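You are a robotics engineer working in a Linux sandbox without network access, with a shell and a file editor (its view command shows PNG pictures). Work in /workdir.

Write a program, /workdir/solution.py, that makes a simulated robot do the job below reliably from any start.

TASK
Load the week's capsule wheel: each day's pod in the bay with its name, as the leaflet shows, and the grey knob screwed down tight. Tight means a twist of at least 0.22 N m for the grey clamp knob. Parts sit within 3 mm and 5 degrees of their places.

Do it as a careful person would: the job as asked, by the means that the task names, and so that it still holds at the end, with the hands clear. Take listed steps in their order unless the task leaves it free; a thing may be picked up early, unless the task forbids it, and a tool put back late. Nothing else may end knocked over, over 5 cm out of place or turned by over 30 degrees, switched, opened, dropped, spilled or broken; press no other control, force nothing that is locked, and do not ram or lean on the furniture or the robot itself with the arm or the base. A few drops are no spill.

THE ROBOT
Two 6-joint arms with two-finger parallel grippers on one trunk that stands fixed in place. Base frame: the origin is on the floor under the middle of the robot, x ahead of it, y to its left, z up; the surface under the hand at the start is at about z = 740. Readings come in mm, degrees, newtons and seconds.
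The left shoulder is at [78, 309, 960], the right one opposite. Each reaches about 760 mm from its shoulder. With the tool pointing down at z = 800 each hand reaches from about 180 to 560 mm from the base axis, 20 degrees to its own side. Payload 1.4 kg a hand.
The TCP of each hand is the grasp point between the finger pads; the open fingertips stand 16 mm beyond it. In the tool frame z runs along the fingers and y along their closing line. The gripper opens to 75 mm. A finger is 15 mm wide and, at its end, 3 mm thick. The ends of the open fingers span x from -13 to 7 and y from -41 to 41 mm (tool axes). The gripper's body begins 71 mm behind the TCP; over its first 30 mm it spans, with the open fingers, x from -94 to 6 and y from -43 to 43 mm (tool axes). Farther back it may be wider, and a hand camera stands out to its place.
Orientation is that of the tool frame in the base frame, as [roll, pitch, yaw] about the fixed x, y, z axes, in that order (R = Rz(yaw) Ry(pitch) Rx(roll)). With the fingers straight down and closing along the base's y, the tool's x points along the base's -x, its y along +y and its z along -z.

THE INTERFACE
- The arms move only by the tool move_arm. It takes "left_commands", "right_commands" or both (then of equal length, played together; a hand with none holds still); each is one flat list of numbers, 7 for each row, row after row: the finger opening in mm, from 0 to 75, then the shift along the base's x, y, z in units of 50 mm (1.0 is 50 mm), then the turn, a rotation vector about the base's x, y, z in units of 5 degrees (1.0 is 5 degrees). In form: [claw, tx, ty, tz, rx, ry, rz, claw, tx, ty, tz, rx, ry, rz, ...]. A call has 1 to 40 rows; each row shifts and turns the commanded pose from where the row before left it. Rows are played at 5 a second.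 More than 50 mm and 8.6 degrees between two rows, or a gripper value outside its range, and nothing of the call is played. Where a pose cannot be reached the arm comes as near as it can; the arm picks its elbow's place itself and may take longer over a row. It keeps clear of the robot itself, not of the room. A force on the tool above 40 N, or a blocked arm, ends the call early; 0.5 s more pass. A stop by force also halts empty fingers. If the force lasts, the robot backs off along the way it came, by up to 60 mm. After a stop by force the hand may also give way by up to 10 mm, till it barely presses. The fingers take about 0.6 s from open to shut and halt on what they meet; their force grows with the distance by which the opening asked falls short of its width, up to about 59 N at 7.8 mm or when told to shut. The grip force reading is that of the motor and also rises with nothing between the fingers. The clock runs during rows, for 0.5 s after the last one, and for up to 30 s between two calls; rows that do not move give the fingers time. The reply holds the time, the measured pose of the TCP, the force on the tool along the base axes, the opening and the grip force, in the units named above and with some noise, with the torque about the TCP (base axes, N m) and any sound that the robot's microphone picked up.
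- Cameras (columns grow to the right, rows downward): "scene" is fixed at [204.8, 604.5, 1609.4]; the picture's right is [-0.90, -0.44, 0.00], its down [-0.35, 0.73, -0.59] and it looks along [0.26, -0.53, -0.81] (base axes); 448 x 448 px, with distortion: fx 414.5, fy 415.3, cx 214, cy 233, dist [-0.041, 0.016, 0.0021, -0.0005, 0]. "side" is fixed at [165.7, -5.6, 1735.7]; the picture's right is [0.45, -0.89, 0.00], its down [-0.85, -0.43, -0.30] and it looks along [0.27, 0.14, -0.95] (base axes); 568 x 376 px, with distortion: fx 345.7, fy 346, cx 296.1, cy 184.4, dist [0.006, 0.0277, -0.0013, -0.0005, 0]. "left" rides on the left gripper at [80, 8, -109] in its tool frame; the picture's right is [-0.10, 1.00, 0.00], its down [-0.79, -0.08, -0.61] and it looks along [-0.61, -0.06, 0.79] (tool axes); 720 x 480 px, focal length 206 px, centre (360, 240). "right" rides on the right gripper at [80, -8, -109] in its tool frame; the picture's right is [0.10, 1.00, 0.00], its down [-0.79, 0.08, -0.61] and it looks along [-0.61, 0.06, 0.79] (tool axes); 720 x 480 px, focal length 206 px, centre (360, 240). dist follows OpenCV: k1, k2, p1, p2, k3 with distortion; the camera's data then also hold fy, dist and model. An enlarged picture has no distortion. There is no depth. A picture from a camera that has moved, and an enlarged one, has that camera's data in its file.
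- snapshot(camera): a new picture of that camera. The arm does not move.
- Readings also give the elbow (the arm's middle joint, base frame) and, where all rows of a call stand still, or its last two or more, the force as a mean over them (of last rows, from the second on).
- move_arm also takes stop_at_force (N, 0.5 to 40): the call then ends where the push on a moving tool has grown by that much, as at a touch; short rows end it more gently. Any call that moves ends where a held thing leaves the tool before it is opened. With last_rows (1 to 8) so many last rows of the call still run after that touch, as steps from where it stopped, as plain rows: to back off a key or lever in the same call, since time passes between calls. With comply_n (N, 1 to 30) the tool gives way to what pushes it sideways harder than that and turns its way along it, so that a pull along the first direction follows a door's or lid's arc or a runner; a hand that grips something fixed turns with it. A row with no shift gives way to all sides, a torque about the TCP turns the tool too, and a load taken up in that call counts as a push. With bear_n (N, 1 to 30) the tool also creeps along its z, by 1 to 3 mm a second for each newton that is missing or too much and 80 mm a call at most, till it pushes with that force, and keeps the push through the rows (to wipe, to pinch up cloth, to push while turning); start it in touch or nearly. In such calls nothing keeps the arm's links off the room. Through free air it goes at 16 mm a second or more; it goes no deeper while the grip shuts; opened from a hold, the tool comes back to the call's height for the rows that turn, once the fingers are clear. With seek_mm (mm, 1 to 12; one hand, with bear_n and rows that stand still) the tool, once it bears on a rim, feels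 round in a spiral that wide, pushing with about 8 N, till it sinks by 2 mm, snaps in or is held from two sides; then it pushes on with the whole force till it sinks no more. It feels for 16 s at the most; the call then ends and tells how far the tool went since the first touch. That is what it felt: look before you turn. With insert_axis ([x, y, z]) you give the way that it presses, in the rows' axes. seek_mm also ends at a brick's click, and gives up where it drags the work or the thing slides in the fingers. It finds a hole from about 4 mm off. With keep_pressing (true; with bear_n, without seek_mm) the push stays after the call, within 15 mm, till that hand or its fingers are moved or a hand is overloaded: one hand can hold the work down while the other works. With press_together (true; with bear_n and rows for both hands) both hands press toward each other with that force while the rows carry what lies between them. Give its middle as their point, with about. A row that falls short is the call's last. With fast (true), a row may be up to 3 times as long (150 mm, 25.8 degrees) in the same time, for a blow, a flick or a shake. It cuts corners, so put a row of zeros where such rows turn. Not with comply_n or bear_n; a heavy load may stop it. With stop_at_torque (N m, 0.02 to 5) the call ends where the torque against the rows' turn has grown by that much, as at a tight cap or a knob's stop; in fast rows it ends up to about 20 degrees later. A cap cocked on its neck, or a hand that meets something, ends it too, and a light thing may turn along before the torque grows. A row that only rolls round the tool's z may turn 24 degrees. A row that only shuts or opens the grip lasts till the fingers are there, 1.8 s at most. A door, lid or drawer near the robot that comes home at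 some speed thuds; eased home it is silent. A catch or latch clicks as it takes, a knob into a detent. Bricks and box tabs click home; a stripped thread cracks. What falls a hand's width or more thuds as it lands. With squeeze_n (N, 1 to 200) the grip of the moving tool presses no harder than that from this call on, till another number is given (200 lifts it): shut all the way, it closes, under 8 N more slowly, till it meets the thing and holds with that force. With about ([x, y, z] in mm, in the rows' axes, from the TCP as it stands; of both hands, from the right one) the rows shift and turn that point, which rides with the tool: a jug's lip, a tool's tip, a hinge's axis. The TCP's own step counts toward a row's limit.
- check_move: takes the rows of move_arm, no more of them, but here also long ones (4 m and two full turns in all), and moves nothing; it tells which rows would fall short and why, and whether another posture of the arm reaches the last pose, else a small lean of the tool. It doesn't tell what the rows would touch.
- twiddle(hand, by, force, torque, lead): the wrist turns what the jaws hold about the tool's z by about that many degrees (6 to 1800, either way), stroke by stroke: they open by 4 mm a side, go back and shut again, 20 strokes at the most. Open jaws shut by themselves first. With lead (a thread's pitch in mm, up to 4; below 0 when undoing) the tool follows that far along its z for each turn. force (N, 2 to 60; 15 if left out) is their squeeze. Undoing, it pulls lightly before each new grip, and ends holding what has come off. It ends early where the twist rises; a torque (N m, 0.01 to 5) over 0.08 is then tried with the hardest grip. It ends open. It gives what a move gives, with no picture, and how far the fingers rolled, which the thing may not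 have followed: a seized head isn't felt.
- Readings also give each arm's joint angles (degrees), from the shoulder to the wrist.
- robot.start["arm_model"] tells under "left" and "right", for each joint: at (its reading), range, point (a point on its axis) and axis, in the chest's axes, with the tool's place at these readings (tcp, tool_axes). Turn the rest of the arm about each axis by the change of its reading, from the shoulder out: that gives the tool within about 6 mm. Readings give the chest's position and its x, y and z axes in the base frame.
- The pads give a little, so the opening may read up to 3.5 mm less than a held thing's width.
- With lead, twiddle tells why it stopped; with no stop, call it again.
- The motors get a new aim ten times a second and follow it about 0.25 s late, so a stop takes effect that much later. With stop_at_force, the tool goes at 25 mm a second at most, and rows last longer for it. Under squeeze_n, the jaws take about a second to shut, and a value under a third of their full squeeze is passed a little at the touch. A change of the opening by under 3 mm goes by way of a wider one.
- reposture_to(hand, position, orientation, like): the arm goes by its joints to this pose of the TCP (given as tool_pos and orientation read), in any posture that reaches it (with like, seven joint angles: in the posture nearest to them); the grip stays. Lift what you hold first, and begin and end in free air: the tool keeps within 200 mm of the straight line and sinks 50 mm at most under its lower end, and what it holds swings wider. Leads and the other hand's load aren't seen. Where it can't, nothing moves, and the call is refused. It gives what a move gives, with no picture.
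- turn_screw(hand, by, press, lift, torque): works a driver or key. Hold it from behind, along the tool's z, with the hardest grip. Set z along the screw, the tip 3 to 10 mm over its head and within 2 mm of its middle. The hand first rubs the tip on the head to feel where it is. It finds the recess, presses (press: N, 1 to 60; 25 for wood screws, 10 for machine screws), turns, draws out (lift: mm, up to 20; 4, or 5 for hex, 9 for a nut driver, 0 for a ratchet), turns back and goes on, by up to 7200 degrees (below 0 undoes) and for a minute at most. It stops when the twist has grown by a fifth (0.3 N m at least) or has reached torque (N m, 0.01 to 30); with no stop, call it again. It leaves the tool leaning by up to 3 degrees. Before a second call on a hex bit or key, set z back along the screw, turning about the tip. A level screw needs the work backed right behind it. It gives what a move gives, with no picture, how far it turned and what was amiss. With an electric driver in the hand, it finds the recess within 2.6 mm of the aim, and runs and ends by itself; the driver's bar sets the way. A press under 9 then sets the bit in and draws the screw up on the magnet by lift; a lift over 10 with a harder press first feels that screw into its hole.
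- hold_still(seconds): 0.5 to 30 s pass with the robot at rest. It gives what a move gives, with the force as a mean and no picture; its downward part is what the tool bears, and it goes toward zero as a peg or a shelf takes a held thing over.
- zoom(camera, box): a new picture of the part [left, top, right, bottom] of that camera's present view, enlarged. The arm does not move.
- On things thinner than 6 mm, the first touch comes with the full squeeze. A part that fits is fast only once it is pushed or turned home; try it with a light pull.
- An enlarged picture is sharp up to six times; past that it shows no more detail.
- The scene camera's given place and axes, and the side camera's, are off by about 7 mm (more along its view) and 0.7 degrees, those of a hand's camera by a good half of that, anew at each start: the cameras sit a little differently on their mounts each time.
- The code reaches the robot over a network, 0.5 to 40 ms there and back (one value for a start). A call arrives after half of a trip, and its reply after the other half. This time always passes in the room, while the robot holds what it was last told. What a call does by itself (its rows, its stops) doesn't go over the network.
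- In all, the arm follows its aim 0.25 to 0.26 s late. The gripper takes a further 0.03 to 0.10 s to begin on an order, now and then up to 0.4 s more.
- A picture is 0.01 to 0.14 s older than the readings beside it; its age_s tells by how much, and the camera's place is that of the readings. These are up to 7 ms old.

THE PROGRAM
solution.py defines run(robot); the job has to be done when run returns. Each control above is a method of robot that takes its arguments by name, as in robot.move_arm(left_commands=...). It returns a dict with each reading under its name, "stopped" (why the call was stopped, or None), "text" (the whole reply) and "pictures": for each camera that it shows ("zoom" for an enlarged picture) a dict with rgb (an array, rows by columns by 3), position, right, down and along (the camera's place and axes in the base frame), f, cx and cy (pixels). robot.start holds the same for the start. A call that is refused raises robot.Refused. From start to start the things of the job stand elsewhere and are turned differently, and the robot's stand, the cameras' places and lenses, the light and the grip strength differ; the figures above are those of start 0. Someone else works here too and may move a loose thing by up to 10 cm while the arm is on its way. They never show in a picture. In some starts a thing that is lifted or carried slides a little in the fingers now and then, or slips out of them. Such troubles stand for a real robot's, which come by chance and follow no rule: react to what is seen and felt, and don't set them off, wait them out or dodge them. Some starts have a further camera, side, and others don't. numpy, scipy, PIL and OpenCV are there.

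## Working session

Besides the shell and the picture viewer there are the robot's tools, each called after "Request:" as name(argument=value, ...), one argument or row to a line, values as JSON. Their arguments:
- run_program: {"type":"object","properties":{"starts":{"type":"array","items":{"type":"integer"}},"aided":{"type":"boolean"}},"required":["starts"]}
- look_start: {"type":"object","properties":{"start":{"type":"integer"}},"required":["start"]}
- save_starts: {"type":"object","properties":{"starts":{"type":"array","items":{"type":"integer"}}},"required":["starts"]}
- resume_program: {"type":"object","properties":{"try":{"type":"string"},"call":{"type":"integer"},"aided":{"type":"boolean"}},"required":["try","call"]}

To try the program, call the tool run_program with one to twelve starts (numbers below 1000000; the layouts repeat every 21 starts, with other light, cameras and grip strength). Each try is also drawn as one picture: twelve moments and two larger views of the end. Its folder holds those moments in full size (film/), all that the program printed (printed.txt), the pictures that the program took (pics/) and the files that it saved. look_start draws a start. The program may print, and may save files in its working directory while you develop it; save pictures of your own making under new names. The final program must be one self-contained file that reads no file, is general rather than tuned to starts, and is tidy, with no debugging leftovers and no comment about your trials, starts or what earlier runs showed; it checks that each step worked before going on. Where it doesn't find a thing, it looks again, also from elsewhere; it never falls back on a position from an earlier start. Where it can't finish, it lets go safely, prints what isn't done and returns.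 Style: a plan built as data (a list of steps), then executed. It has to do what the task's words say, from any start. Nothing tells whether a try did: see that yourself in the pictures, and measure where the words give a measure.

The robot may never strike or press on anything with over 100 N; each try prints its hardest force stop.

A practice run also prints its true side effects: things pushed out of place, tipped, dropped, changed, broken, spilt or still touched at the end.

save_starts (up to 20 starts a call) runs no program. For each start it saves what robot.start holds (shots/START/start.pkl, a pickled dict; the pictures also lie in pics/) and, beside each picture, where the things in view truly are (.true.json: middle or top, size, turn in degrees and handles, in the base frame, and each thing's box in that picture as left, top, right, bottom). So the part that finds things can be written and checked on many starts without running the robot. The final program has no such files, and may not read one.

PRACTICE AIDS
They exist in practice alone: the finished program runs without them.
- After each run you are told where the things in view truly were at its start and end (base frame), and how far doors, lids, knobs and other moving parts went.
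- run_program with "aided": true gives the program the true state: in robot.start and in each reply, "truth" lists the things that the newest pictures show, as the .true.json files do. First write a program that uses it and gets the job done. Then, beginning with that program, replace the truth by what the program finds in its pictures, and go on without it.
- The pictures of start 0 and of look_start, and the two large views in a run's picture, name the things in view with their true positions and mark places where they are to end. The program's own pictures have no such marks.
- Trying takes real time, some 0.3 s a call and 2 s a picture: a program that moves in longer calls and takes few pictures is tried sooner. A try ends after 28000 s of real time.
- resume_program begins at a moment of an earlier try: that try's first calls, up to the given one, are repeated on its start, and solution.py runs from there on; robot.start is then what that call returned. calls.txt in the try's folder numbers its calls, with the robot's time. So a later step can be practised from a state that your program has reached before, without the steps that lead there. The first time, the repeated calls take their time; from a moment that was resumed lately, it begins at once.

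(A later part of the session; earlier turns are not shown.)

```bash
cd /workdir; cat src/i_find.py; cat dv.py
```

```text
# ---------------------------------------------------------------- finding things in a picture

REACHES = (4, 3, 2, 1.5, 1.2)
FAR_REACHES = (8, 6, *REACHES)
WHEEL_PRIOR = known_within((20, 20, 20, 8, 8, 8))
WORK_ZONE = np.array([(200, -650), (830, 750)])  # in the robot's base frame
SPREAD_OF_PARTS = 510.0  # what lies farther from the wheel belongs to other work


def find_discs(view, arm, height, radii):
    """The spots of the work zone, at that height, that best show a level round outline, with its radius."""
    cell = min(radii) / 20
    spots = apply(arm.stance, np.stack(np.meshgrid(*(np.arange(*span, cell) for span in WORK_ZONE.T), 0), -1)[:, :, 0])
    spots[..., 2] = height
    points = apply(inv(arm.camera), spots)
    light = cv2.GaussianBlur(np.log(view.colours(view.pixels(points)) + 25), (0, 0), 1.0)
    slope = np.gradient(light, axis=1) + 1j * np.gradient(light, axis=0)
    field = (slope ** 2).sum(-1) / ((np.abs(slope) ** 2).sum(-1) + 0.02 ** 2) * view.shows(points)
    offset = np.add.outer(1j * np.arange(-35, 36), np.arange(-35, 36))
    scores = []
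    for radius in radii:
        band = np.exp(-(np.abs(offset) - radius / cell) ** 2 / 2)
        kernel = band / band.sum() * np.exp(2j * np.angle(offset))
        scores.append(cv2.filter2D(field.real, -1, kernel.real) + cv2.filter2D(field.imag, -1, kernel.imag))
    score = np.max(scores, axis=0)
    peaks = np.argwhere((score == cv2.dilate(score, np.ones((21, 21)))) & (score > 0.15))
    peaks = [tuple(peak) for peak in sorted(peaks, key=lambda peak: -score[tuple(peak)])]
    blockers = arm.blockers()
    return [(spots[peak], radii[np.argmax([layer[peak] for layer in scores])]) for peak in peaks
            if not any(solid.hides(np.zeros(3), points[peak]) for solid, _ in blockers)]


def track(view, guess, edges_of, blockers, prior, reach):
    """Fit a thing's edges after searching sideways for them, up to the reach."""
    edges = edges_of(inv(guess)[:3, 3]).seen(view, guess, blockers)
    if len(edges.points) < 24:
        return Fit(guess)
    start = best_shift(view, guess, edges[::2], grid(reach, max(1, reach / 22)), max(0.7, reach / 30))
    return fit_edges(view, start, edges_of, blockers, prior, FAR_REACHES)


def fit_whole_wheel(view, guess, edges_of, blockers):
    """Fit the wheel however it is turned: the walls fix it up to a bay, the red dots mark Monday."""
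    rim = fit_edges(view, guess, rim_edges, blockers, known_within((40, 40, 40, 6, 6, 0.01)), (24, 18, 12, 8, 6)).pose
    fit = max((track(view, start @ pose(rotation=turn(2, yaw)), edges_of, blockers, WHEEL_PRIOR, 14)
               for start in (guess, rim) for yaw in np.arange(0, BAY_ANGLE, 6.5)), key=lambda fit: fit.share)
    fit = fit_edges(view, fit.pose, edges_of, blockers, WHEEL_PRIOR, FAR_REACHES)
    bays = fit.pose @ pose(rotation=turn(2, BAY_ANGLE * np.arange(7)))
    colours = view.colours(view.pixels(apply(bays, RED_DOTS)))
    redness = (colours[..., 0] / (colours[..., 1:].max(-1) + 10)).min(1)
    return bays[redness.argmax()] if fit.share > 0.4 and redness.max() > 1.1 * np.sort(redness)[-2] else None


def white_of(view, wheel):
    """The camera's colour cast, from the white rim of the wheel."""
    points = apply(wheel, ring(84, BAY_FLOOR, 70))
    colours = view.colours(view.pixels(points[view.shows(points)]))
    colours = colours[(colours.max(1) < 250) & (colours.min(1) > 0.55 * colours.max(1))]
    if len(colours) < 10:
        return np.ones(3)
    white = np.median(colours[colours.sum(1) >= np.median(colours.sum(1))], axis=0)
    return white / white.max()


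def tinted(pod, colours, white, strictness=1.0):
    """Which pixels of a picture have the pod's colour."""
    hue, saturation, value = cv2.split(cv2.cvtColor(colours / np.float32(255 * white), cv2.COLOR_RGB2HSV))
    return ((np.abs((hue - pod.hue + 180) % 360 - 180) < pod.hue_spread)
            & (saturation > strictness * pod.saturation) & (value > 0.1))


class Blob:
    """The outline of a patch of colour, measured in mm as if it lay at the given height."""

    def __init__(self, view, camera, hull, height):
        rays = view.rays(hull)
        self.axes = Rotation.align_vectors([unit(rays.min(0) + rays.max(0))], [UP])[0].as_matrix()
        sight = camera[:3, :3] @ self.axes[:, 2]
        self.distance = (height - camera[2, 3]) / min(sight[2], -0.05)
        self.spot = camera[:3, 3] + self.distance * sight
        self.outline = (rays @ self.axes)[:, :2] / (rays @ self.axes)[:, 2:] * self.distance
        self.misfit = abs(np.log((cv2.contourArea(np.float32(self.outline)) + 1) / 2300))


def pod_blobs(view, camera, white, pod, height, distance):
    """The patches that have the pod's colour and about its size, the likeliest first.
    They lose their thin tails, which are reflections."""
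    smooth, blobs = cv2.GaussianBlur(view.rgb, (0, 0), 0.8), []
    brush = cv2.getStructuringElement(cv2.MORPH_ELLIPSE, (1 + 2 * int(4 * view.focal / distance),) * 2)
    outlines = lambda mask: cv2.findContours(mask, cv2.RETR_EXTERNAL, cv2.CHAIN_APPROX_SIMPLE)[0]
    for strictness in (0.8, 1.0, 1.2, 1.45):
        mask = np.uint8(tinted(pod, smooth, white, strictness))
        cv2.drawContours(mask, outlines(mask), -1, 1, cv2.FILLED)
        blobs += [Blob(view, camera, cv2.convexHull(outline)[:, 0], height)
                  for outline in outlines(cv2.morphologyEx(mask, cv2.MORPH_OPEN, brush)) if cv2.contourArea(outline) > 12]
    return sorted((blob for blob in blobs if blob.misfit < 1.3), key=lambda blob: blob.misfit)


def pod_attitudes():
    """The ways a pod may lie, each with the corners of its patch of colour and how unusual it is.
    In the first ones only the top shows its colour; the sides are in the shade."""
    core = np.array([(x, side * y, z) for x, y in ((18.3, 29.8), (-18.3, 12.1))
                     for side in (1, -1) for z in (12.3, -12.3)])  # the pod less its rounding
    rotations, corners, oddities = [turn(2, np.arange(0, 360, 5))], 72 * [core[::2].repeat(2, 0)], 72 * [0.1]
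    for rest, tilts in zip(Pod.rests[::2], ((0, 10, 20, 30, 45), (0, 15), (0, 15))):
        for tilt in tilts:
            for way in np.arange(0, 360, 30 if tilt > 15 else 45) if tilt else [0]:
                rotations.append(turn(2, np.arange(0, 360, 5)) @ turn(2, way) @ turn(1, tilt) @ turn(2, -way) @ rest)
                corners += 72 * [core]
                oddities += 72 * [0.15 * (tilt > 0) + 0.15 * (tilt > 30) + 0.15 * (rest[2, 2] < 0.5)]
    return np.concatenate(rotations), np.array(corners), np.array(oddities)


ATTITUDES, PATCH_CORNERS, ODDITIES = pod_attitudes()


def pod_guesses(blob, camera, count):
    """Distinct poses (camera frame) in which a pod is as wide as the blob in every direction."""
    ways = ring(1, 0, 36)[:, :2]
    rotations = blob.axes.T @ camera[:3, :3].T @ ATTITUDES
    corners = PATCH_CORNERS @ rotations.transpose(0, 2, 1)
    models = ((corners[..., :2] / (1 + corners[..., 2:] / blob.distance)) @ ways.T).max(1) + 1.7
    seen = (blob.outline @ ways.T).max(0)
    centred = np.eye(36) - ways @ ways.T / 18
    shapes, shape = models @ centred, seen @ centred
    scales = (shapes @ shape / (shapes ** 2).sum(1))[:, None]
    costs = norm(shape - scales * shapes) / 6 + ODDITIES + 3 * np.abs(np.log(scales[:, 0]))
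    middles = np.c_[(seen - scales * models) @ ways / 18, np.full(len(scales), blob.distance)] / scales
    poses, guesses = pose(middles @ blob.axes.T, blob.axes @ rotations), []
    for T in poses[np.argsort(costs)[:400]]:
        if len(guesses) < count and all(norm(gap(T, other)[3:]) > 22 for other in guesses):
            guesses.append(T)
    return guesses


FLIP = pose(rotation=turn(0, 180))
POD_LABEL = np.array([(x, y * (18 + 0.45 * x), Pod.HALF) for x in np.linspace(-12, 16, 15) for y in np.linspace(-1, 1, 15)])


def colours_at(view, points, blockers):
    keep = in_sight(view, points, blockers)
    return view.colours(view.pixels(points))[keep]


def has_colour(view, T, blockers, pod, white):
    colours = colours_at(view, apply(T, 0.6 * Pod.cloud), blockers)
    return len(colours) > 10 and tinted(pod, colours[None], white, 0.6).mean() > 0.4


def lid_up(view, T, blockers):
    """A pod's outline is the same either way up; the white name tells the lid from the base."""
    facing, averted = (T, T @ FLIP) if inv(T)[2, 3] > 0 else (T @ FLIP, T)
    colours = colours_at(view, apply(facing, POD_LABEL), blockers)
    if len(colours) < 80:
        return facing
    low, high = np.percentile(colours.min(1), (25, 93))
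    return facing if high - low > 0.15 * (high + 20) else averted


def loose_fits(view, arm, part, blockers, spot, known):
    """Fits of a part near a spot, from ever more far-fetched guesses."""
    guess = inv(arm.camera) @ (pose(spot) if known is None else known)
    if known is not None:
        yield fit_edges(view, guess, part.edges, blockers, part.prior, REACHES)
    if known is not None or isinstance(part, Knob):
        yield track(view, guess, part.edges, blockers, part.prior, 22)
    if isinstance(part, Pod):
        blobs = pod_blobs(view, arm.camera, arm.white, part, spot[2], norm(guess[:3, 3]))
        for blob, count in zip((blob for blob in blobs if norm(blob.spot - spot) < 60), (4, 3, 2, 2, 2)):
            for start in pod_guesses(blob, arm.camera, count):
                if norm(spot[:2]) < WHEEL_RADIUS:  # the walls and other pods may hide part of the blob
                    start[:3, 3] *= min(blob.distance / norm(start[:3, 3]), 1)
                yield fit_edges(view, start, part.edges, blockers, part.prior, REACHES)


def held_fits(view, held, blockers):
    """Fits of a held part. The jaws keep it square, but it may pivot or slide between them."""
    grip, part = held.squared(), held.part
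    prior = part.prior + known_within((10, 0.2, 10, 0.25, 10, 0.25), grip[:3, :3])
    for shift, pivot in itertools.product(((0, 0, 0), (0, 0, 5), (-6, 0, 0), (6, 0, 0), (0, 0, 10)),
                                          (0, 8, -8, 16, -16, 25, -25, 35, -35)):
        guess = inv(held.arm.mount) @ pose(PAD + shift, turn(1, pivot)) @ pose(-PAD) @ inv(grip)
        yield fit_edges(view, guess, part.edges, blockers, prior, REACHES)


def best_fit(fits, view, arm, part, blockers):
    """The first fit that is convincing, or else the best; what it encloses must have the part's colour."""
    passable = []
    for fit in fits:
        if fit.share > part.least_share and (isinstance(part, Knob) or has_colour(view, fit.pose, blockers, part, arm.white)):
            passable.append(fit)
            if fit.share > 0.88 and fit.count > 50:
                break
    return max(passable, key=lambda fit: fit.merit, default=None)
import pickle,sys,os,glob,json
def src(*names):
    return ''.join(open(f).read() for n in names for f in sorted(glob.glob(f'/workdir/src/{n}_*.py')))
import numpy as np, cv2
np.set_printoptions(precision=2,suppress=True,linewidth=170)
def tile(ims,out,cols=3,h=None):
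    if h: ims=[cv2.resize(i,(int(i.shape[1]*h/i.shape[0]),h),interpolation=cv2.INTER_AREA if h<i.shape[0] else cv2.INTER_CUBIC) for i in ims]
    H=max(i.shape[0] for i in ims);W=max(i.shape[1] for i in ims)
    M=np.zeros(((len(ims)+cols-1)//cols*H,min(cols,len(ims))*W,3),np.uint8)
    for k,i in enumerate(ims): M[k//cols*H:k//cols*H+i.shape[0],k%cols*W:k%cols*W+i.shape[1]]=i
    cv2.imwrite(out,M[:,:,::-1])
def load(run): return pickle.load(open(f'/workdir/runs/{run}/log.pkl','rb'))
```

Request:
run_program(
  starts=[1001,1002,1003,1004,1005,1006,1007,1008,1009,1010,1011,1012],
)

```text
start 1001: the program ran to its end; ended at 904 s after 686 calls; force stops 0; side effects: none; picture: runs/033_start1001/film.png
truly, at the start (base frame, mm): red monday pod middle [466.0, -348.0, 754.0], turned -37.0 degrees; orange tuesday pod middle [358.0, 234.0, 754.0], turned -140.0 degrees; yellow wednesday pod middle [367.0, -247.0, 760.0], turned -46.0 degrees; green thursday pod middle [459.0, 199.0, 766.0], turned -29.0 degrees; blue friday pod middle [642.0, -124.0, 766.0], turned 3.0 degrees; purple saturday pod middle [524.0, 369.0, 754.0], turned -85.0 degrees; pink sunday pod middle [351.0, -59.0, 754.0], turned -4.0 degrees; grey clamp knob middle [570.0, 250.0, 763.0], turned 0.0 degrees; green t-shirt middle [321.0, 750.0, 770.0], its own corners (two of the hem, then the upper outer ends) [[221.0, 766.0, 746.0], [365.0, 832.0, 753.0], [363.0, 804.0, 745.0], [241.0, 708.0, 745.0]], the middle of its top edge [356.0, 731.0, 754.0], 22% lying open; pod wheel middle [500.0, 10.0, 780.0], turned -90.0 degrees
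truly, at the end (base frame, mm): red monday pod middle [446.0, 10.0, 780.0], turned -90.0 degrees; orange tuesday pod middle [465.0, 51.0, 780.0], turned -141.0 degrees; yellow wednesday pod middle [509.0, 60.0, 780.0], turned 167.0 degrees; green thursday pod middle [545.0, 32.0, 780.0], turned 116.0 degrees; blue friday pod middle [544.0, -13.0, 780.0], turned 64.0 degrees; purple saturday pod middle [509.0, -41.0, 780.0], turned 13.0 degrees; pink sunday pod middle [464.0, -31.0, 780.0], turned -39.0 degrees; grey clamp knob middle [498.0, 10.0, 805.0], turned -59.0 degrees; divider middle [515.0, -600.0, 774.0], turned 0.0 degrees; slotted block middle [515.0, -600.0, 750.0], turned 0.0 degrees; green t-shirt middle [321.0, 750.0, 770.0], its own corners (two of the hem, then the upper outer ends) [[221.0, 766.0, 746.0], [365.0, 832.0, 753.0], [363.0, 804.0, 745.0], [241.0, 708.0, 745.0]], the middle of its top edge [356.0, 731.0, 754.0], 22% lying open
Setback in 'put the Thursday pod in its bay': the Thursday pod is not where it was
Setback in 'put the Friday pod in its bay': the Friday pod is not where it was
The wheel is loaded and the knob is tight.

start 1002: the program ran to its end; ended at 949 s after 698 calls; force stops 0; side effects: none; picture: runs/033_start1002/film.png
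truly, at the start (base frame, mm): red monday pod middle [399.0, -60.0, 766.0], turned 26.0 degrees; orange tuesday pod middle [363.0, 410.0, 759.0], turned 138.0 degrees; yellow wednesday pod middle [489.0, -246.0, 754.0], turned 92.0 degrees; green thursday pod middle [357.0, 264.0, 754.0], turned -11.0 degrees; blue friday pod middle [661.0, 23.0, 766.0], turned 137.0 degrees; purple saturday pod middle [663.0, 245.0, 766.0], turned 169.0 degrees; pink sunday pod middle [567.0, -150.0, 766.0], turned 130.0 degrees; grey clamp knob middle [532.0, 323.0, 763.0], turned 123.0 degrees; pod wheel middle [500.0, 110.0, 780.0], turned -90.0 degrees; dark work board middle [550.0, 110.0, 749.0], turned -90.0 degrees
truly, at the end (base frame, mm): red monday pod middle [447.0, 113.0, 780.0], turned -90.0 degrees; orange tuesday pod middle [466.0, 153.0, 780.0], turned -141.0 degrees; yellow wednesday pod middle [511.0, 163.0, 780.0], turned 167.0 degrees; green thursday pod middle [546.0, 136.0, 780.0], turned 116.0 degrees; blue friday pod middle [546.0, 91.0, 780.0], turned 64.0 degrees; purple saturday pod middle [510.0, 63.0, 780.0], turned 13.0 degrees; pink sunday pod middle [467.0, 72.0, 780.0], turned -39.0 degrees; grey clamp knob middle [499.0, 113.0, 805.0], turned 4.0 degrees; divider middle [515.0, -500.0, 774.0], turned 0.0 degrees; slotted block middle [515.0, -500.0, 750.0], turned 0.0 degrees; cloth tray middle [275.0, -725.0, 762.0], turned -90.0 degrees
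Setback in 'put the Monday pod in its bay': the Monday pod is not where it was
The wheel is loaded and the knob is tight.

start 1003: the program ran to its end; ended at 965 s after 687 calls; force stops 0; side effects: none; picture: runs/033_start1003/film.png
truly, at the start (base frame, mm): red monday pod middle [365.0, -75.0, 754.0], turned -28.0 degrees; orange tuesday pod middle [510.0, 464.0, 754.0], turned -50.0 degrees; yellow wednesday pod middle [639.0, -116.0, 766.0], turned 54.0 degrees; green thursday pod middle [357.0, 402.0, 754.0], turned 118.0 degrees; blue friday pod middle [359.0, -161.0, 754.0], turned -74.0 degrees; purple saturday pod middle [348.0, 181.0, 754.0], turned 141.0 degrees; pink sunday pod middle [506.0, -240.0, 758.0], turned -127.0 degrees; grey clamp knob middle [644.0, 274.0, 763.0], turned 21.0 degrees; divider middle [515.0, -500.0, 774.0], turned 0.0 degrees; slotted block middle [515.0, -500.0, 750.0], turned 0.0 degrees; pod wheel middle [500.0, 110.0, 780.0], turned -90.0 degrees
truly, at the end (base frame, mm): red monday pod middle [435.0, 115.0, 780.0], turned -89.0 degrees; orange tuesday pod middle [455.0, 156.0, 780.0], turned -141.0 degrees; yellow wednesday pod middle [499.0, 166.0, 780.0], turned 168.0 degrees; green thursday pod middle [533.0, 137.0, 780.0], turned 116.0 degrees; blue friday pod middle [533.0, 93.0, 780.0], turned 64.0 degrees; purple saturday pod middle [498.0, 64.0, 780.0], turned 13.0 degrees; pink sunday pod middle [454.0, 75.0, 780.0], turned -38.0 degrees; grey clamp knob middle [487.0, 115.0, 805.0], turned -6.0 degrees; divider middle [515.0, -500.0, 774.0], turned 0.0 degrees; slotted block middle [515.0, -500.0, 750.0], turned 0.0 degrees; cloth tray middle [275.0, -725.0, 762.0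], turned -90.0 degrees
Setback in 'put the Saturday pod in its bay': stopped in row 5 (left hand): the held thing left the tool; the commanded pose is now the measured one
The wheel is loaded and the knob is tight.

start 1004: the program ran to its end; ended at 839 s after 603 calls; force stops 0; side effects: none; picture: runs/033_start1004/film.png
truly, at the start (base frame, mm): red monday pod middle [543.0, -26.0, 766.0], turned 159.0 degrees; orange tuesday pod middle [493.0, 446.0, 766.0], turned -71.0 degrees; yellow wednesday pod middle [403.0, -146.0, 754.0], turned -179.0 degrees; green thursday pod middle [397.0, 125.0, 754.0], turned 164.0 degrees; blue friday pod middle [660.0, -141.0, 766.0], turned -40.0 degrees; purple saturday pod middle [489.0, 330.0, 766.0], turned 135.0 degrees; pink sunday pod middle [418.0, -50.0, 754.0], turned -27.0 degrees; grey clamp knob middle [673.0, 371.0, 763.0], turned -36.0 degrees; pod wheel middle [550.0, 160.0, 780.0], turned -90.0 degrees; divider middle [565.0, -450.0, 774.0], turned 0.0 degrees; dark work board middle [600.0, 160.0, 749.0], turned -90.0 degrees; slotted block middle [565.0, -450.0, 750.0], turned 0.0 degrees
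truly, at the end (base frame, mm): red monday pod middle [499.0, 160.0, 780.0], turned -90.0 degrees; orange tuesday pod middle [519.0, 200.0, 780.0], turned -142.0 degrees; yellow wednesday pod middle [563.0, 210.0, 780.0], turned 167.0 degrees; green thursday pod middle [597.0, 182.0, 780.0], turned 115.0 degrees; blue friday pod middle [596.0, 137.0, 780.0], turned 64.0 degrees; purple saturday pod middle [561.0, 108.0, 780.0], turned 13.0 degrees; pink sunday pod middle [518.0, 120.0, 780.0], turned -39.0 degrees; grey clamp knob middle [550.0, 160.0, 805.0], turned -50.0 degrees; cloth tray middle [325.0, -675.0, 762.0], turned -90.0 degrees; divider middle [565.0, -450.0, 774.0], turned 0.0 degrees; slotted block middle [565.0, -450.0, 750.0], turned 0.0 degrees
The wheel is loaded and the knob is tight.

start 1005: the program ran to its end; ended at 932 s after 709 calls; force stops 0; side effects: none; picture: runs/033_start1005/film.png
truly, at the start (base frame, mm): red monday pod middle [486.0, -277.0, 754.0], turned 7.0 degrees; orange tuesday pod middle [477.0, 232.0, 766.0], turned -170.0 degrees; yellow wednesday pod middle [643.0, -157.0, 766.0], turned 169.0 degrees; green thursday pod middle [380.0, 227.0, 763.0], turned -123.0 degrees; blue friday pod middle [371.0, -141.0, 760.0], turned 123.0 degrees; purple saturday pod middle [563.0, 279.0, 766.0], turned 42.0 degrees; pink sunday pod middle [362.0, 13.0, 754.0], turned -99.0 degrees; grey clamp knob middle [657.0, 164.0, 763.0], turned -84.0 degrees; pod wheel middle [500.0, 60.0, 780.0], turned -90.0 degrees; green t-shirt middle [321.0, 800.0, 770.0], its own corners (two of the hem, then the upper outer ends) [[221.0, 816.0, 746.0], [365.0, 882.0, 753.0], [363.0, 854.0, 745.0], [241.0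, 758.0, 745.0]], the middle of its top edge [356.0, 781.0, 754.0], 22% lying open; dark work board middle [550.0, 60.0, 749.0], turned -90.0 degrees
truly, at the end (base frame, mm): red monday pod middle [448.0, 61.0, 780.0], turned -90.0 degrees; orange tuesday pod middle [468.0, 102.0, 780.0], turned -142.0 degrees; yellow wednesday pod middle [512.0, 111.0, 780.0], turned 167.0 degrees; green thursday pod middle [547.0, 82.0, 780.0], turned 116.0 degrees; blue friday pod middle [546.0, 37.0, 780.0], turned 64.0 degrees; purple saturday pod middle [511.0, 10.0, 780.0], turned 13.0 degrees; pink sunday pod middle [468.0, 20.0, 780.0], turned -39.0 degrees; grey clamp knob middle [500.0, 60.0, 805.0], turned -112.0 degrees; divider middle [515.0, -550.0, 774.0], turned 0.0 degrees; slotted block middle [515.0, -550.0, 750.0], turned 0.0 degrees; cloth tray middle [275.0, -775.0, 762.0], turned -90.0 degrees; green t-shirt middle [321.0, 800.0, 770.0], its own corners (two of the hem, then the upper outer ends) [[221.0, 816.0, 746.0], [365.0, 882.0, 753.0], [363.0, 854.0, 745.0], [241.0, 758.0, 745.0]], the middle of its top edge [356.0, 781.0, 754.0], 22% lying open
The wheel is loaded and the knob is tight.

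start 1006: the program ran to its end; ended at 1037 s after 712 calls; force stops 0; side effects: none; picture: runs/033_start1006/film.png
truly, at the start (base frame, mm): red monday pod middle [605.0, -234.0, 754.0], turned -173.0 degrees; orange tuesday pod middle [482.0, 362.0, 766.0], turned 168.0 degrees; yellow wednesday pod middle [424.0, -51.0, 766.0], turned -18.0 degrees; green thursday pod middle [392.0, 282.0, 766.0], turned -170.0 degrees; blue friday pod middle [435.0, -129.0, 766.0], turned -173.0 degrees; purple saturday pod middle [354.0, 383.0, 760.0], turned -90.0 degrees; pink sunday pod middle [662.0, 0.0, 766.0], turned 36.0 degrees; grey clamp knob middle [668.0, 237.0, 763.0], turned -85.0 degrees; pod wheel middle [500.0, 110.0, 780.0], turned -90.0 degrees; dark work board middle [550.0, 110.0, 749.0], turned -90.0 degrees
truly, at the end (base frame, mm): red monday pod middle [447.0, 113.0, 780.0], turned -90.0 degrees; orange tuesday pod middle [467.0, 152.0, 780.0], turned -142.0 degrees; yellow wednesday pod middle [511.0, 163.0, 780.0], turned 167.0 degrees; green thursday pod middle [546.0, 134.0, 780.0], turned 115.0 degrees; blue friday pod middle [545.0, 89.0, 780.0], turned 64.0 degrees; purple saturday pod middle [510.0, 61.0, 780.0], turned 12.0 degrees; pink sunday pod middle [467.0, 72.0, 780.0], turned -39.0 degrees; grey clamp knob middle [499.0, 112.0, 805.0], turned -101.0 degrees; divider middle [515.0, -500.0, 774.0], turned 0.0 degrees; slotted block middle [515.0, -500.0, 750.0], turned 0.0 degrees; cloth tray middle [275.0, -725.0, 762.0], turned -90.0 degrees
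The wheel is loaded and the knob is tight.

start 1007: the program ran to its end; ended at 981 s after 705 calls; force stops 0; side effects: none; picture: runs/033_start1007/film.png
truly, at the start (base frame, mm): red monday pod middle [431.0, -231.0, 754.0], turned 172.0 degrees; orange tuesday pod middle [357.0, 273.0, 758.0], turned 56.0 degrees; yellow wednesday pod middle [519.0, -203.0, 766.0], turned 53.0 degrees; green thursday pod middle [361.0, 411.0, 754.0], turned -35.0 degrees; blue friday pod middle [519.0, -97.0, 766.0], turned 87.0 degrees; purple saturday pod middle [618.0, 383.0, 766.0], turned 120.0 degrees; pink sunday pod middle [368.0, -79.0, 760.0], turned 119.0 degrees; grey clamp knob middle [662.0, 73.0, 763.0], turned 12.0 degrees; divider middle [515.0, -500.0, 774.0], turned 0.0 degrees; slotted block middle [515.0, -500.0, 750.0], turned 0.0 degrees; pod wheel middle [500.0, 110.0, 780.0], turned -90.0 degrees; dark work board middle [550.0, 110.0, 749.0], turned -90.0 degrees
truly, at the end (base frame, mm): red monday pod middle [448.0, 112.0, 780.0], turned -90.0 degrees; orange tuesday pod middle [468.0, 153.0, 780.0], turned -142.0 degrees; yellow wednesday pod middle [511.0, 163.0, 780.0], turned 167.0 degrees; green thursday pod middle [546.0, 134.0, 780.0], turned 116.0 degrees; blue friday pod middle [546.0, 89.0, 780.0], turned 64.0 degrees; purple saturday pod middle [511.0, 61.0, 780.0], turned 13.0 degrees; pink sunday pod middle [467.0, 71.0, 780.0], turned -38.0 degrees; grey clamp knob middle [500.0, 112.0, 805.0], turned 88.0 degrees; divider middle [515.0, -500.0, 774.0], turned 0.0 degrees; slotted block middle [515.0, -500.0, 750.0], turned 0.0 degrees; cloth tray middle [275.0, -725.0, 762.0], turned -90.0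 degrees
The wheel is loaded and the knob is tight.

start 1008: the program ran to its end; ended at 909 s after 666 calls; force stops 0; side effects: none; picture: runs/033_start1008/film.png
truly, at the start (base frame, mm): red monday pod middle [415.0, -161.0, 754.0], turned -62.0 degrees; orange tuesday pod middle [590.0, 406.0, 766.0], turned 178.0 degrees; yellow wednesday pod middle [518.0, -131.0, 766.0], turned 98.0 degrees; green thursday pod middle [505.0, 464.0, 754.0], turned -176.0 degrees; blue friday pod middle [685.0, -127.0, 766.0], turned -76.0 degrees; purple saturday pod middle [409.0, 274.0, 754.0], turned -16.0 degrees; pink sunday pod middle [412.0, -30.0, 758.0], turned -3.0 degrees; grey clamp knob middle [583.0, 328.0, 763.0], turned 0.0 degrees
truly, at the end (base frame, mm): red monday pod middle [498.0, 111.0, 780.0], turned -90.0 degrees; orange tuesday pod middle [518.0, 151.0, 780.0], turned -142.0 degrees; yellow wednesday pod middle [562.0, 162.0, 780.0], turned 167.0 degrees; green thursday pod middle [597.0, 133.0, 780.0], turned 115.0 degrees; blue friday pod middle [596.0, 88.0, 780.0], turned 64.0 degrees; purple saturday pod middle [561.0, 60.0, 780.0], turned 13.0 degrees; pink sunday pod middle [517.0, 70.0, 780.0], turned -39.0 degrees; grey clamp knob middle [550.0, 110.0, 805.0], turned -32.0 degrees; divider middle [565.0, -500.0, 774.0], turned 0.0 degrees; cloth tray middle [325.0, -725.0, 762.0], turned -90.0 degrees; slotted block middle [565.0, -500.0, 750.0], turned 0.0 degrees
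The wheel is loaded and the knob is tight.

start 1009: the program ran to its end; ended at 952 s after 716 calls; force stops 0; side effects: none; picture: runs/033_start1009/film.png
truly, at the start (base frame, mm): red monday pod middle [365.0, -39.0, 759.0], turned 128.0 degrees; orange tuesday pod middle [586.0, 315.0, 766.0], turned 27.0 degrees; yellow wednesday pod middle [669.0, 34.0, 766.0], turned 167.0 degrees; green thursday pod middle [492.0, 260.0, 766.0], turned -18.0 degrees; blue friday pod middle [437.0, -171.0, 766.0], turned 160.0 degrees; purple saturday pod middle [364.0, 355.0, 754.0], turned -98.0 degrees; pink sunday pod middle [643.0, -51.0, 766.0], turned 166.0 degrees; grey clamp knob middle [664.0, 189.0, 763.0], turned -167.0 degrees; pod wheel middle [500.0, 110.0, 780.0], turned -90.0 degrees
truly, at the end (base frame, mm): red monday pod middle [446.0, 112.0, 780.0], turned -92.0 degrees; orange tuesday pod middle [466.0, 153.0, 780.0], turned -143.0 degrees; yellow wednesday pod middle [510.0, 162.0, 780.0], turned 166.0 degrees; green thursday pod middle [545.0, 133.0, 780.0], turned 114.0 degrees; blue friday pod middle [544.0, 88.0, 780.0], turned 63.0 degrees; purple saturday pod middle [508.0, 61.0, 780.0], turned 12.0 degrees; pink sunday pod middle [465.0, 71.0, 780.0], turned -40.0 degrees; grey clamp knob middle [498.0, 111.0, 805.0], turned 176.0 degrees; divider middle [515.0, -500.0, 774.0], turned 0.0 degrees; slotted block middle [515.0, -500.0, 750.0], turned 0.0 degrees; cloth tray middle [275.0, -725.0, 762.0], turned -90.0 degrees
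The wheel is loaded and the knob is tight.

start 1010: the program ran to its end; ended at 880 s after 646 calls; force stops 0; side effects: none; picture: runs/033_start1010/film.png
truly, at the start (base frame, mm): red monday pod middle [359.0, 19.0, 758.0], turned 9.0 degrees; orange tuesday pod middle [355.0, 351.0, 754.0], turned -89.0 degrees; yellow wednesday pod middle [626.0, -100.0, 766.0], turned -55.0 degrees; green thursday pod middle [650.0, 100.0, 766.0], turned -158.0 degrees; blue friday pod middle [474.0, -91.0, 766.0], turned 5.0 degrees; purple saturday pod middle [643.0, 230.0, 766.0], turned 70.0 degrees; pink sunday pod middle [355.0, -126.0, 758.0], turned 163.0 degrees; grey clamp knob middle [573.0, 390.0, 763.0], turned -165.0 degrees; pod wheel middle [500.0, 160.0, 780.0], turned -90.0 degrees; dark work board middle [550.0, 160.0, 749.0], turned -90.0 degrees; divider middle [515.0, -450.0, 774.0], turned 0.0 degrees
truly, at the end (base frame, mm): red monday pod middle [449.0, 162.0, 780.0], turned -90.0 degrees; orange tuesday pod middle [468.0, 202.0, 780.0], turned -141.0 degrees; yellow wednesday pod middle [512.0, 212.0, 780.0], turned 167.0 degrees; green thursday pod middle [547.0, 183.0, 780.0], turned 116.0 degrees; blue friday pod middle [546.0, 138.0, 780.0], turned 64.0 degrees; purple saturday pod middle [511.0, 111.0, 780.0], turned 13.0 degrees; pink sunday pod middle [468.0, 121.0, 780.0], turned -39.0 degrees; grey clamp knob middle [500.0, 161.0, 805.0], turned 166.0 degrees; divider middle [515.0, -450.0, 774.0], turned 0.0 degrees; cloth tray middle [275.0, -675.0, 762.0], turned -90.0 degrees; slotted block middle [515.0, -450.0, 750.0], turned 0.0 degrees; red tea towel middle [581.0, -629.0, 757.0], its own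 corners [[527.0, -618.0, 741.0], [480.0, -667.0, 745.0], [721.0, -604.0, 741.0], [694.0, -499.0, 741.0]], 28% lying open
Setback in 'put the Tuesday pod in its bay': the Tuesday pod is not where it was
The wheel is loaded and the knob is tight.

start 1011: the program ran to its end; ended at 979 s after 725 calls; force stops 0; side effects: none; picture: runs/033_start1011/film.png
truly, at the start (base frame, mm): red monday pod middle [482.0, 210.0, 766.0], turned -158.0 degrees; orange tuesday pod middle [645.0, 387.0, 763.0], turned -117.0 degrees; yellow wednesday pod middle [410.0, -167.0, 754.0], turned -92.0 degrees; green thursday pod middle [396.0, 294.0, 754.0], turned 110.0 degrees; blue friday pod middle [481.0, -134.0, 766.0], turned -43.0 degrees; purple saturday pod middle [509.0, 358.0, 766.0], turned -106.0 degrees; pink sunday pod middle [706.0, -133.0, 766.0], turned -79.0 degrees; grey clamp knob middle [607.0, 284.0, 763.0], turned -176.0 degrees; green t-shirt middle [371.0, 800.0, 770.0], its own corners (two of the hem, then the upper outer ends) [[271.0, 816.0, 746.0], [415.0, 882.0, 753.0], [413.0, 854.0, 745.0], [291.0, 758.0, 745.0]], the middle of its top edge [406.0, 781.0, 754.0], 22% lying open; pod wheel middle [550.0, 60.0, 780.0], turned -90.0 degrees
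truly, at the end (base frame, mm): red monday pod middle [495.0, 64.0, 780.0], turned -91.0 degrees; orange tuesday pod middle [516.0, 104.0, 780.0], turned -143.0 degrees; yellow wednesday pod middle [560.0, 113.0, 780.0], turned 166.0 degrees; green thursday pod middle [594.0, 83.0, 780.0], turned 114.0 degrees; blue friday pod middle [593.0, 39.0, 780.0], turned 63.0 degrees; purple saturday pod middle [557.0, 12.0, 780.0], turned 11.0 degrees; pink sunday pod middle [514.0, 23.0, 780.0], turned -40.0 degrees; grey clamp knob middle [547.0, 62.0, 805.0], turned 149.0 degrees; divider middle [565.0, -550.0, 774.0], turned 0.0 degrees; slotted block middle [565.0, -550.0, 750.0], turned 0.0 degrees; cloth tray middle [325.0, -775.0, 762.0], turned -90.0 degrees; green t-shirt middle [371.0, 800.0, 770.0], its own corners (two of the hem, then the upper outer ends) [[271.0, 816.0, 746.0], [415.0, 882.0, 753.0], [413.0, 854.0, 745.0], [291.0, 758.0, 745.0]], the middle of its top edge [406.0, 781.0, 754.0], 22% lying open
The wheel is loaded and the knob is tight.

start 1012: the program ran to its end; ended at 887 s after 631 calls; force stops 0; side effects: none; picture: runs/033_start1012/film.png
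truly, at the start (base frame, mm): red monday pod middle [643.0, -180.0, 766.0], turned -105.0 degrees; orange tuesday pod middle [600.0, 319.0, 766.0], turned 104.0 degrees; yellow wednesday pod middle [391.0, -268.0, 761.0], turned 110.0 degrees; green thursday pod middle [354.0, 268.0, 758.0], turned 169.0 degrees; blue friday pod middle [503.0, -285.0, 754.0], turned 31.0 degrees; purple saturday pod middle [460.0, 413.0, 754.0], turned -110.0 degrees; pink sunday pod middle [451.0, -146.0, 766.0], turned 98.0 degrees; grey clamp knob middle [570.0, 230.0, 763.0], turned -90.0 degrees; pod wheel middle [500.0, 60.0, 780.0], turned -90.0 degrees; divider middle [515.0, -550.0, 774.0], turned 0.0 degrees; slotted block middle [515.0, -550.0, 750.0], turned 0.0 degrees; dark work board middle [550.0, 60.0, 749.0], turned -90.0 degrees
truly, at the end (base frame, mm): red monday pod middle [448.0, 64.0, 780.0], turned -91.0 degrees; orange tuesday pod middle [469.0, 104.0, 780.0], turned -142.0 degrees; yellow wednesday pod middle [513.0, 113.0, 780.0], turned 166.0 degrees; green thursday pod middle [547.0, 84.0, 780.0], turned 115.0 degrees; blue friday pod middle [547.0, 39.0, 780.0], turned 64.0 degrees; purple saturday pod middle [511.0, 12.0, 780.0], turned 12.0 degrees; pink sunday pod middle [468.0, 22.0, 780.0], turned -39.0 degrees; grey clamp knob middle [501.0, 62.0, 805.0], turned -66.0 degrees; divider middle [515.0, -550.0, 774.0], turned 0.0 degrees; slotted block middle [515.0, -550.0, 750.0], turned 0.0 degrees; cloth tray middle [275.0, -775.0, 762.0], turned -90.0 degrees; green t-shirt middle [321.0, 800.0, 770.0], its own corners (two of the hem, then the upper outer ends) [[220.0, 816.0, 746.0], [364.0, 882.0, 753.0], [362.0, 855.0, 745.0], [241.0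, 758.0, 745.0]], the middle of its top edge [355.0, 781.0, 754.0], 22% lying open
The wheel is loaded and the knob is tight.
```

```bash
cd /workdir; ls; cat build.sh; cat mk.py; wc -l src/*; diff -r src src_032 && echo same
```

```text
build.sh
cal1.py
cal2.py
cal3.py
cal4.py
cal5.py
cal6.py
col1.py
dv.py
ed.py
exp
fit1.py
inhand.pkl
mk.py
mont.py
pics
rp.py
runs
shots
solution.py
src
src_024
src_025
src_027
src_028
src_032
src_old
start0
t1.py
t10.py
t11.py
t12.py
t13.py
t14.py
t15.py
t16.py
t17.py
t18.py
t19.py
t2.py
t20.py
t21.py
t22.py
t23.py
t24.py
t25.py
t26.py
t27.py
t3.py
t4.py
t5.py
t6.py
t7.py
t8.py
t9.py
t_far.py
t_fr.py
t_kin.py
t_plan.py
t_rep.py
tab.py
v
#!/bin/bash
cd /workdir; python mk.py a,b,c,e,f,g,h,i,j,k,l,m "$@" dev traces tail; python -c "import ast;ast.parse(open('solution.py').read())"
import sys
from dv import src
open('/workdir/solution.py','w').write(src(*sys.argv[1].split(','))+''.join(open(f'/workdir/exp/{f}.py').read() for f in sys.argv[2:]))
   84 src/a_head.py
   64 src/b_kin.py
   47 src/c_solid.py
  170 src/e_track.py
  231 src/f_parts.py
  228 src/g_arm.py
  154 src/h_plan.py
  194 src/i_find.py
  144 src/j_scene.py
  242 src/k_job.py
  213 src/l_steps.py
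   34 src/m_run.py
 1805 total
same
```

```bash
cd /workdir; ls runs/033_start1003; grep -nE "SETBACK|STOP|SOUND|UNSEAT|learn|stroke" runs/033_start1003/log.txt | head -80; wc -l runs/033_start1003/log.txt
```

```text
calls.txt
film
film.png
log.txt
pics
printed.txt
rec.pkl
solution.py
state_101.pkl
state_153.pkl
state_169.pkl
state_190.pkl
state_20.pkl
state_209.pkl
state_254.pkl
state_270.pkl
state_290.pkl
state_335.pkl
state_354.pkl
state_393.pkl
state_410.pkl
state_429.pkl
state_44.pkl
state_464.pkl
state_60.pkl
state_85.pkl
6:[4 6s]    learn left fit0.98/585 [ 0.  -0.   6.3  1.3 -1.9  0. ]
11:[6 10s]    learn left fit0.99/591 [-5.5 -3.2 -4.8  0.2  0.3  0.1]
15:[8 14s]    learn left fit0.99/598 [-0.7 -1.   1.1  0.3 -0.4  0. ]
19:[10 19s]    learn left fit0.97/566 [-0.7 -1.3 -0.7 -0.  -0.1  0.2]
24:[14 26s]    learn right fit0.97/578 [ -0.    0.  -12.7  -0.9   1.5   0. ]
29:[16 30s]    learn right fit0.98/584 [ 3.9 -1.5 -0.6  0.  -0.3 -0.1]
33:[18 34s]    learn right fit0.96/573 [-0.2  1.1 -0.2  0.2  0.1  0. ]
37:[20 39s]    learn right fit0.98/578 [-1.4  1.8  0.7  0.  -0.2  0.2]
45:[23 45s]    learn left fit0.98/584 [-1.7  2.  -3.5  0.6  0.2 -0. ]
47:[24 45s]    learn right fit0.97/576 [ 1.1 -2.1 -0.3 -0.2 -0.  -0.1]
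64:[37 55s]    learn left fit0.93/414 [-1.2 -3.6  0.8 -0.3  0.2 -0.1]
74:[46 65s]    learn left fit0.99/433 [ 1.5  2.2  0.5 -0.1  0.   0.2]
78:[50 69s]    learn left fit0.98/401 [-0.3 -0.2 -0.2 -0.2  0.1  0. ]
81:[53 72s]    learn left fit0.99/404 [ 0.2 -0.1  0.3 -0.1  0.  -0. ]
83:[55 74s]    learn left fit0.98/401 [-0.2 -0.4 -0.1  0.  -0.   0. ]
85:[57 76s]    learn left fit0.96/390 [ 0.1 -0.3 -0.1 -0.1 -0.  -0.1]
88:[60 79s]    learn left fit0.99/438 [-0.   0.5  0.6  0.   0.   0. ]
97:[63 86s]    learn left fit0.98/505 [ 0.9  1.1  0.1  0.  -0.   0.1]
99:[64 86s]    learn right fit0.94/487 [-0.8  1.2  0.2  0.  -0.   0.1]
130:[87 110s]    learn left fit0.94/323 [-0.2 -1.7  0.   0.1 -0.2 -0.1]
134:[91 113s]    learn left fit0.93/306 [ 1.1  1.8  0.1  0.  -0.1  0.3]
137:[94 116s]    learn left fit0.92/307 [ 0.3  0.2  0.  -0.  -0.1  0.2]
139:[96 118s]    learn left fit0.93/306 [-0.1 -0.9  0.  -0.  -0.1 -0. ]
141:[98 119s]    learn left fit0.93/303 [ 0.1 -0.  -0.6  0.1 -0.1  0.1]
144:[101 122s]    learn left fit0.93/356 [-0.4  0.   0.8 -0.   0.  -0. ]
153:[104 129s]    learn left fit0.97/435 [ 0.5  0.9  0.2 -0.  -0.   0. ]
155:[105 129s]    learn right fit0.97/444 [-0.4  0.4 -0.5 -0.  -0.   0.1]
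171:[117 136s]    learn right fit0.75/318 [-0.2 -1.9 -1.9 -0.  -0.2 -0.3]
180:[126 147s]    learn right fit0.72/277 [-0.6  4.2  0.2  0.6  0.   0.8]
188:[133 159s]    learn left fit0.98/436 [-0.5 -1.1 -0.3  0.  -0.  -0.3]
190:[134 159s]    learn right fit0.93/429 [ 0.5 -1.2 -0.2 -0.1 -0.1  0. ]
206:[146 168s]    learn left fit0.98/213 [-1.2 -1.2  0.7  0.2  0.1 -0. ]
216:[155 179s]    learn left fit0.97/278 [ 2.   0.8 -0.4  0.  -0.2  0.3]
220:[159 182s]    learn left fit0.96/246 [ 0.2 -0.8  0.5 -0.2 -0.  -0.1]
223:[162 186s]    learn left fit0.94/253 [-0.2  0.6 -0.5 -0.   0.   0. ]
225:[164 188s]    learn left fit0.94/248 [ 0.5 -0.1 -0.  -0.1 -0.1  0.1]
227:[166 190s]    learn left fit0.91/237 [ 0.2 -0.4 -0.3 -0.  -0.1  0. ]
230:[169 193s]    learn left fit0.94/300 [ 0.  -0.3  0.6 -0.  -0.  -0. ]
239:[172 200s]    learn left fit0.98/380 [-0.1  1.1 -0.5 -0.   0.1  0. ]
241:[173 200s]    learn right fit0.96/379 [ 0.3  0.1  0.4  0.  -0.   0.1]
265:[192 218s]    learn left fit0.88/205 [-0.3 -1.1 -0.6 -0.1  0.1 -0.1]
269:[196 222s]    learn left fit0.88/164 [ 0.8  0.6 -0.1 -0.1  0.   0.1]
272:[199 225s]    learn left fit0.89/165 [-0.1  0.6  0.1 -0.1  0.2  0. ]
275:[202 229s]    learn left fit0.85/155 [ 0.  -0.  -0.1 -0.   0.1 -0.1]
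277:[204 231s]    learn left fit0.88/158 [ 0.2 -0.1 -0.3 -0.1  0.   0.1]
279:[206 232s]    learn left fit0.88/158 [-0.3 -0.2 -0.5  0.   0.  -0.1]
282:[209 235s]    learn left fit0.82/215 [ 0.7  0.3  0.7  0.  -0.1  0. ]
291:[212 243s]    learn left fit0.97/315 [-0.9  1.7 -1.2  0.1  0.1  0.1]
293:[213 243s]    learn right fit0.99/332 [-0.6  0.  -0.5 -0.1  0.1 -0. ]
314:[230 261s]    learn right fit0.94/269 [ 0.1  2.1  1.9  0.2 -0.2  0.1]
322:[237 272s]    learn left fit0.97/315 [ 0.2 -1.3  0.3  0.  -0.1 -0.2]
324:[238 272s]    learn right fit0.99/331 [ 0.8 -1.8 -0.5 -0.2 -0.  -0.1]
347:[256 293s]    learn left fit0.90/141 [ 1.4  1.3 -0.2  0.1  0.1  0.2]
351:[260 297s]    learn left fit0.88/137 [ 0.2 -0.9 -0.3 -0.   0.2 -0. ]
354:[263 301s]    learn left fit0.91/140 [-0.1 -0.1  0.1 -0.   0.2  0.2]
356:[265 302s]    learn left fit0.90/133 [ 0.2 -0.  -0.3  0.   0.2  0.1]
358:[267 304s]    learn left fit0.90/133 [ 0.2  0.1 -0.4  0.   0.2  0.1]
361:[270 307s]    learn left fit0.92/172 [-0.2 -0.5  0.7  0.1  0.1 -0.2]
370:[273 316s]    learn left fit0.98/266 [-0.1  0.8 -0.2 -0.1  0.   0.1]
372:[274 316s]    learn right fit1.00/261 [-0.3  0.3  0.3  0.   0.   0. ]
388:[288 332s] STOPPED stopped in row 5 (left hand): the held thing left the tool; the commanded pose is now the measured one
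389:[288 332s] SETBACK in pick stopped in row 5 (left hand): the held thing left the tool; the commanded pose is now the measured one
398:[293 340s]    learn left fit0.94/244 [ 1.1  0.4  0.6 -0.  -0.2  0. ]
400:[294 340s]    learn right fit1.00/265 [-0.1  0.  -0.8 -0.3 -0.2  0.1]
414:[304 349s]    learn left fit1.00/158 [-0.  -0.6  0.6 -0.2 -0.1 -0.1]
430:[319 377s]    learn left fit0.96/249 [ 1.1  0.6  0.3 -0.  -0.1  0.1]
432:[320 377s]    learn right fit1.00/263 [ 0.1  0.3  0.1 -0.1 -0.  -0. ]
444:[328 385s]    learn left fit0.98/177 [-1.1 -0.9  0.8  0.4 -0.1 -0. ]
454:[337 396s]    learn left fit0.98/185 [ 1.3  1.3 -0.4  0.2 -0.1  0.3]
458:[341 400s]    learn left fit0.97/145 [-0.  -0.9  0.2 -0.  -0.   0. ]
461:[344 404s]    learn left fit0.97/159 [ 0.2  0.1 -0.2 -0.   0.1  0. ]
464:[347 408s]    learn left fit0.96/156 [ 0.1  0.1 -0.1 -0.   0.   0.1]
466:[349 410s]    learn left fit0.96/151 [ 0.1 -0.1 -0.3 -0.1  0.  -0. ]
468:[351 412s]    learn left fit0.97/149 [-0.  -0.2 -0.3 -0.   0.  -0. ]
471:[354 415s]    learn left fit0.97/168 [ 0.4 -0.1  0.4 -0.  -0.1 -0. ]
480:[357 422s]    learn left fit1.00/195 [-1.1 -0.6 -0.6 -0.   0.1 -0.1]
482:[358 422s]    learn right fit1.00/211 [-1.   0.1 -0.2 -0.   0.2 -0. ]
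508:[379 450s]    learn left fit1.00/196 [-0.7 -0.4 -0.4  0.1  0.1 -0.1]
510:[380 450s]    learn right fit1.00/211 [ 1.6 -2.2 -0.  -0.1  0.1 -0.3]
530:[395 472s]    learn left fit0.96/126 [ 0.4  1.2 -0.4 -0.2 -0.   0.2]
825 runs/033_start1003/log.txt
```

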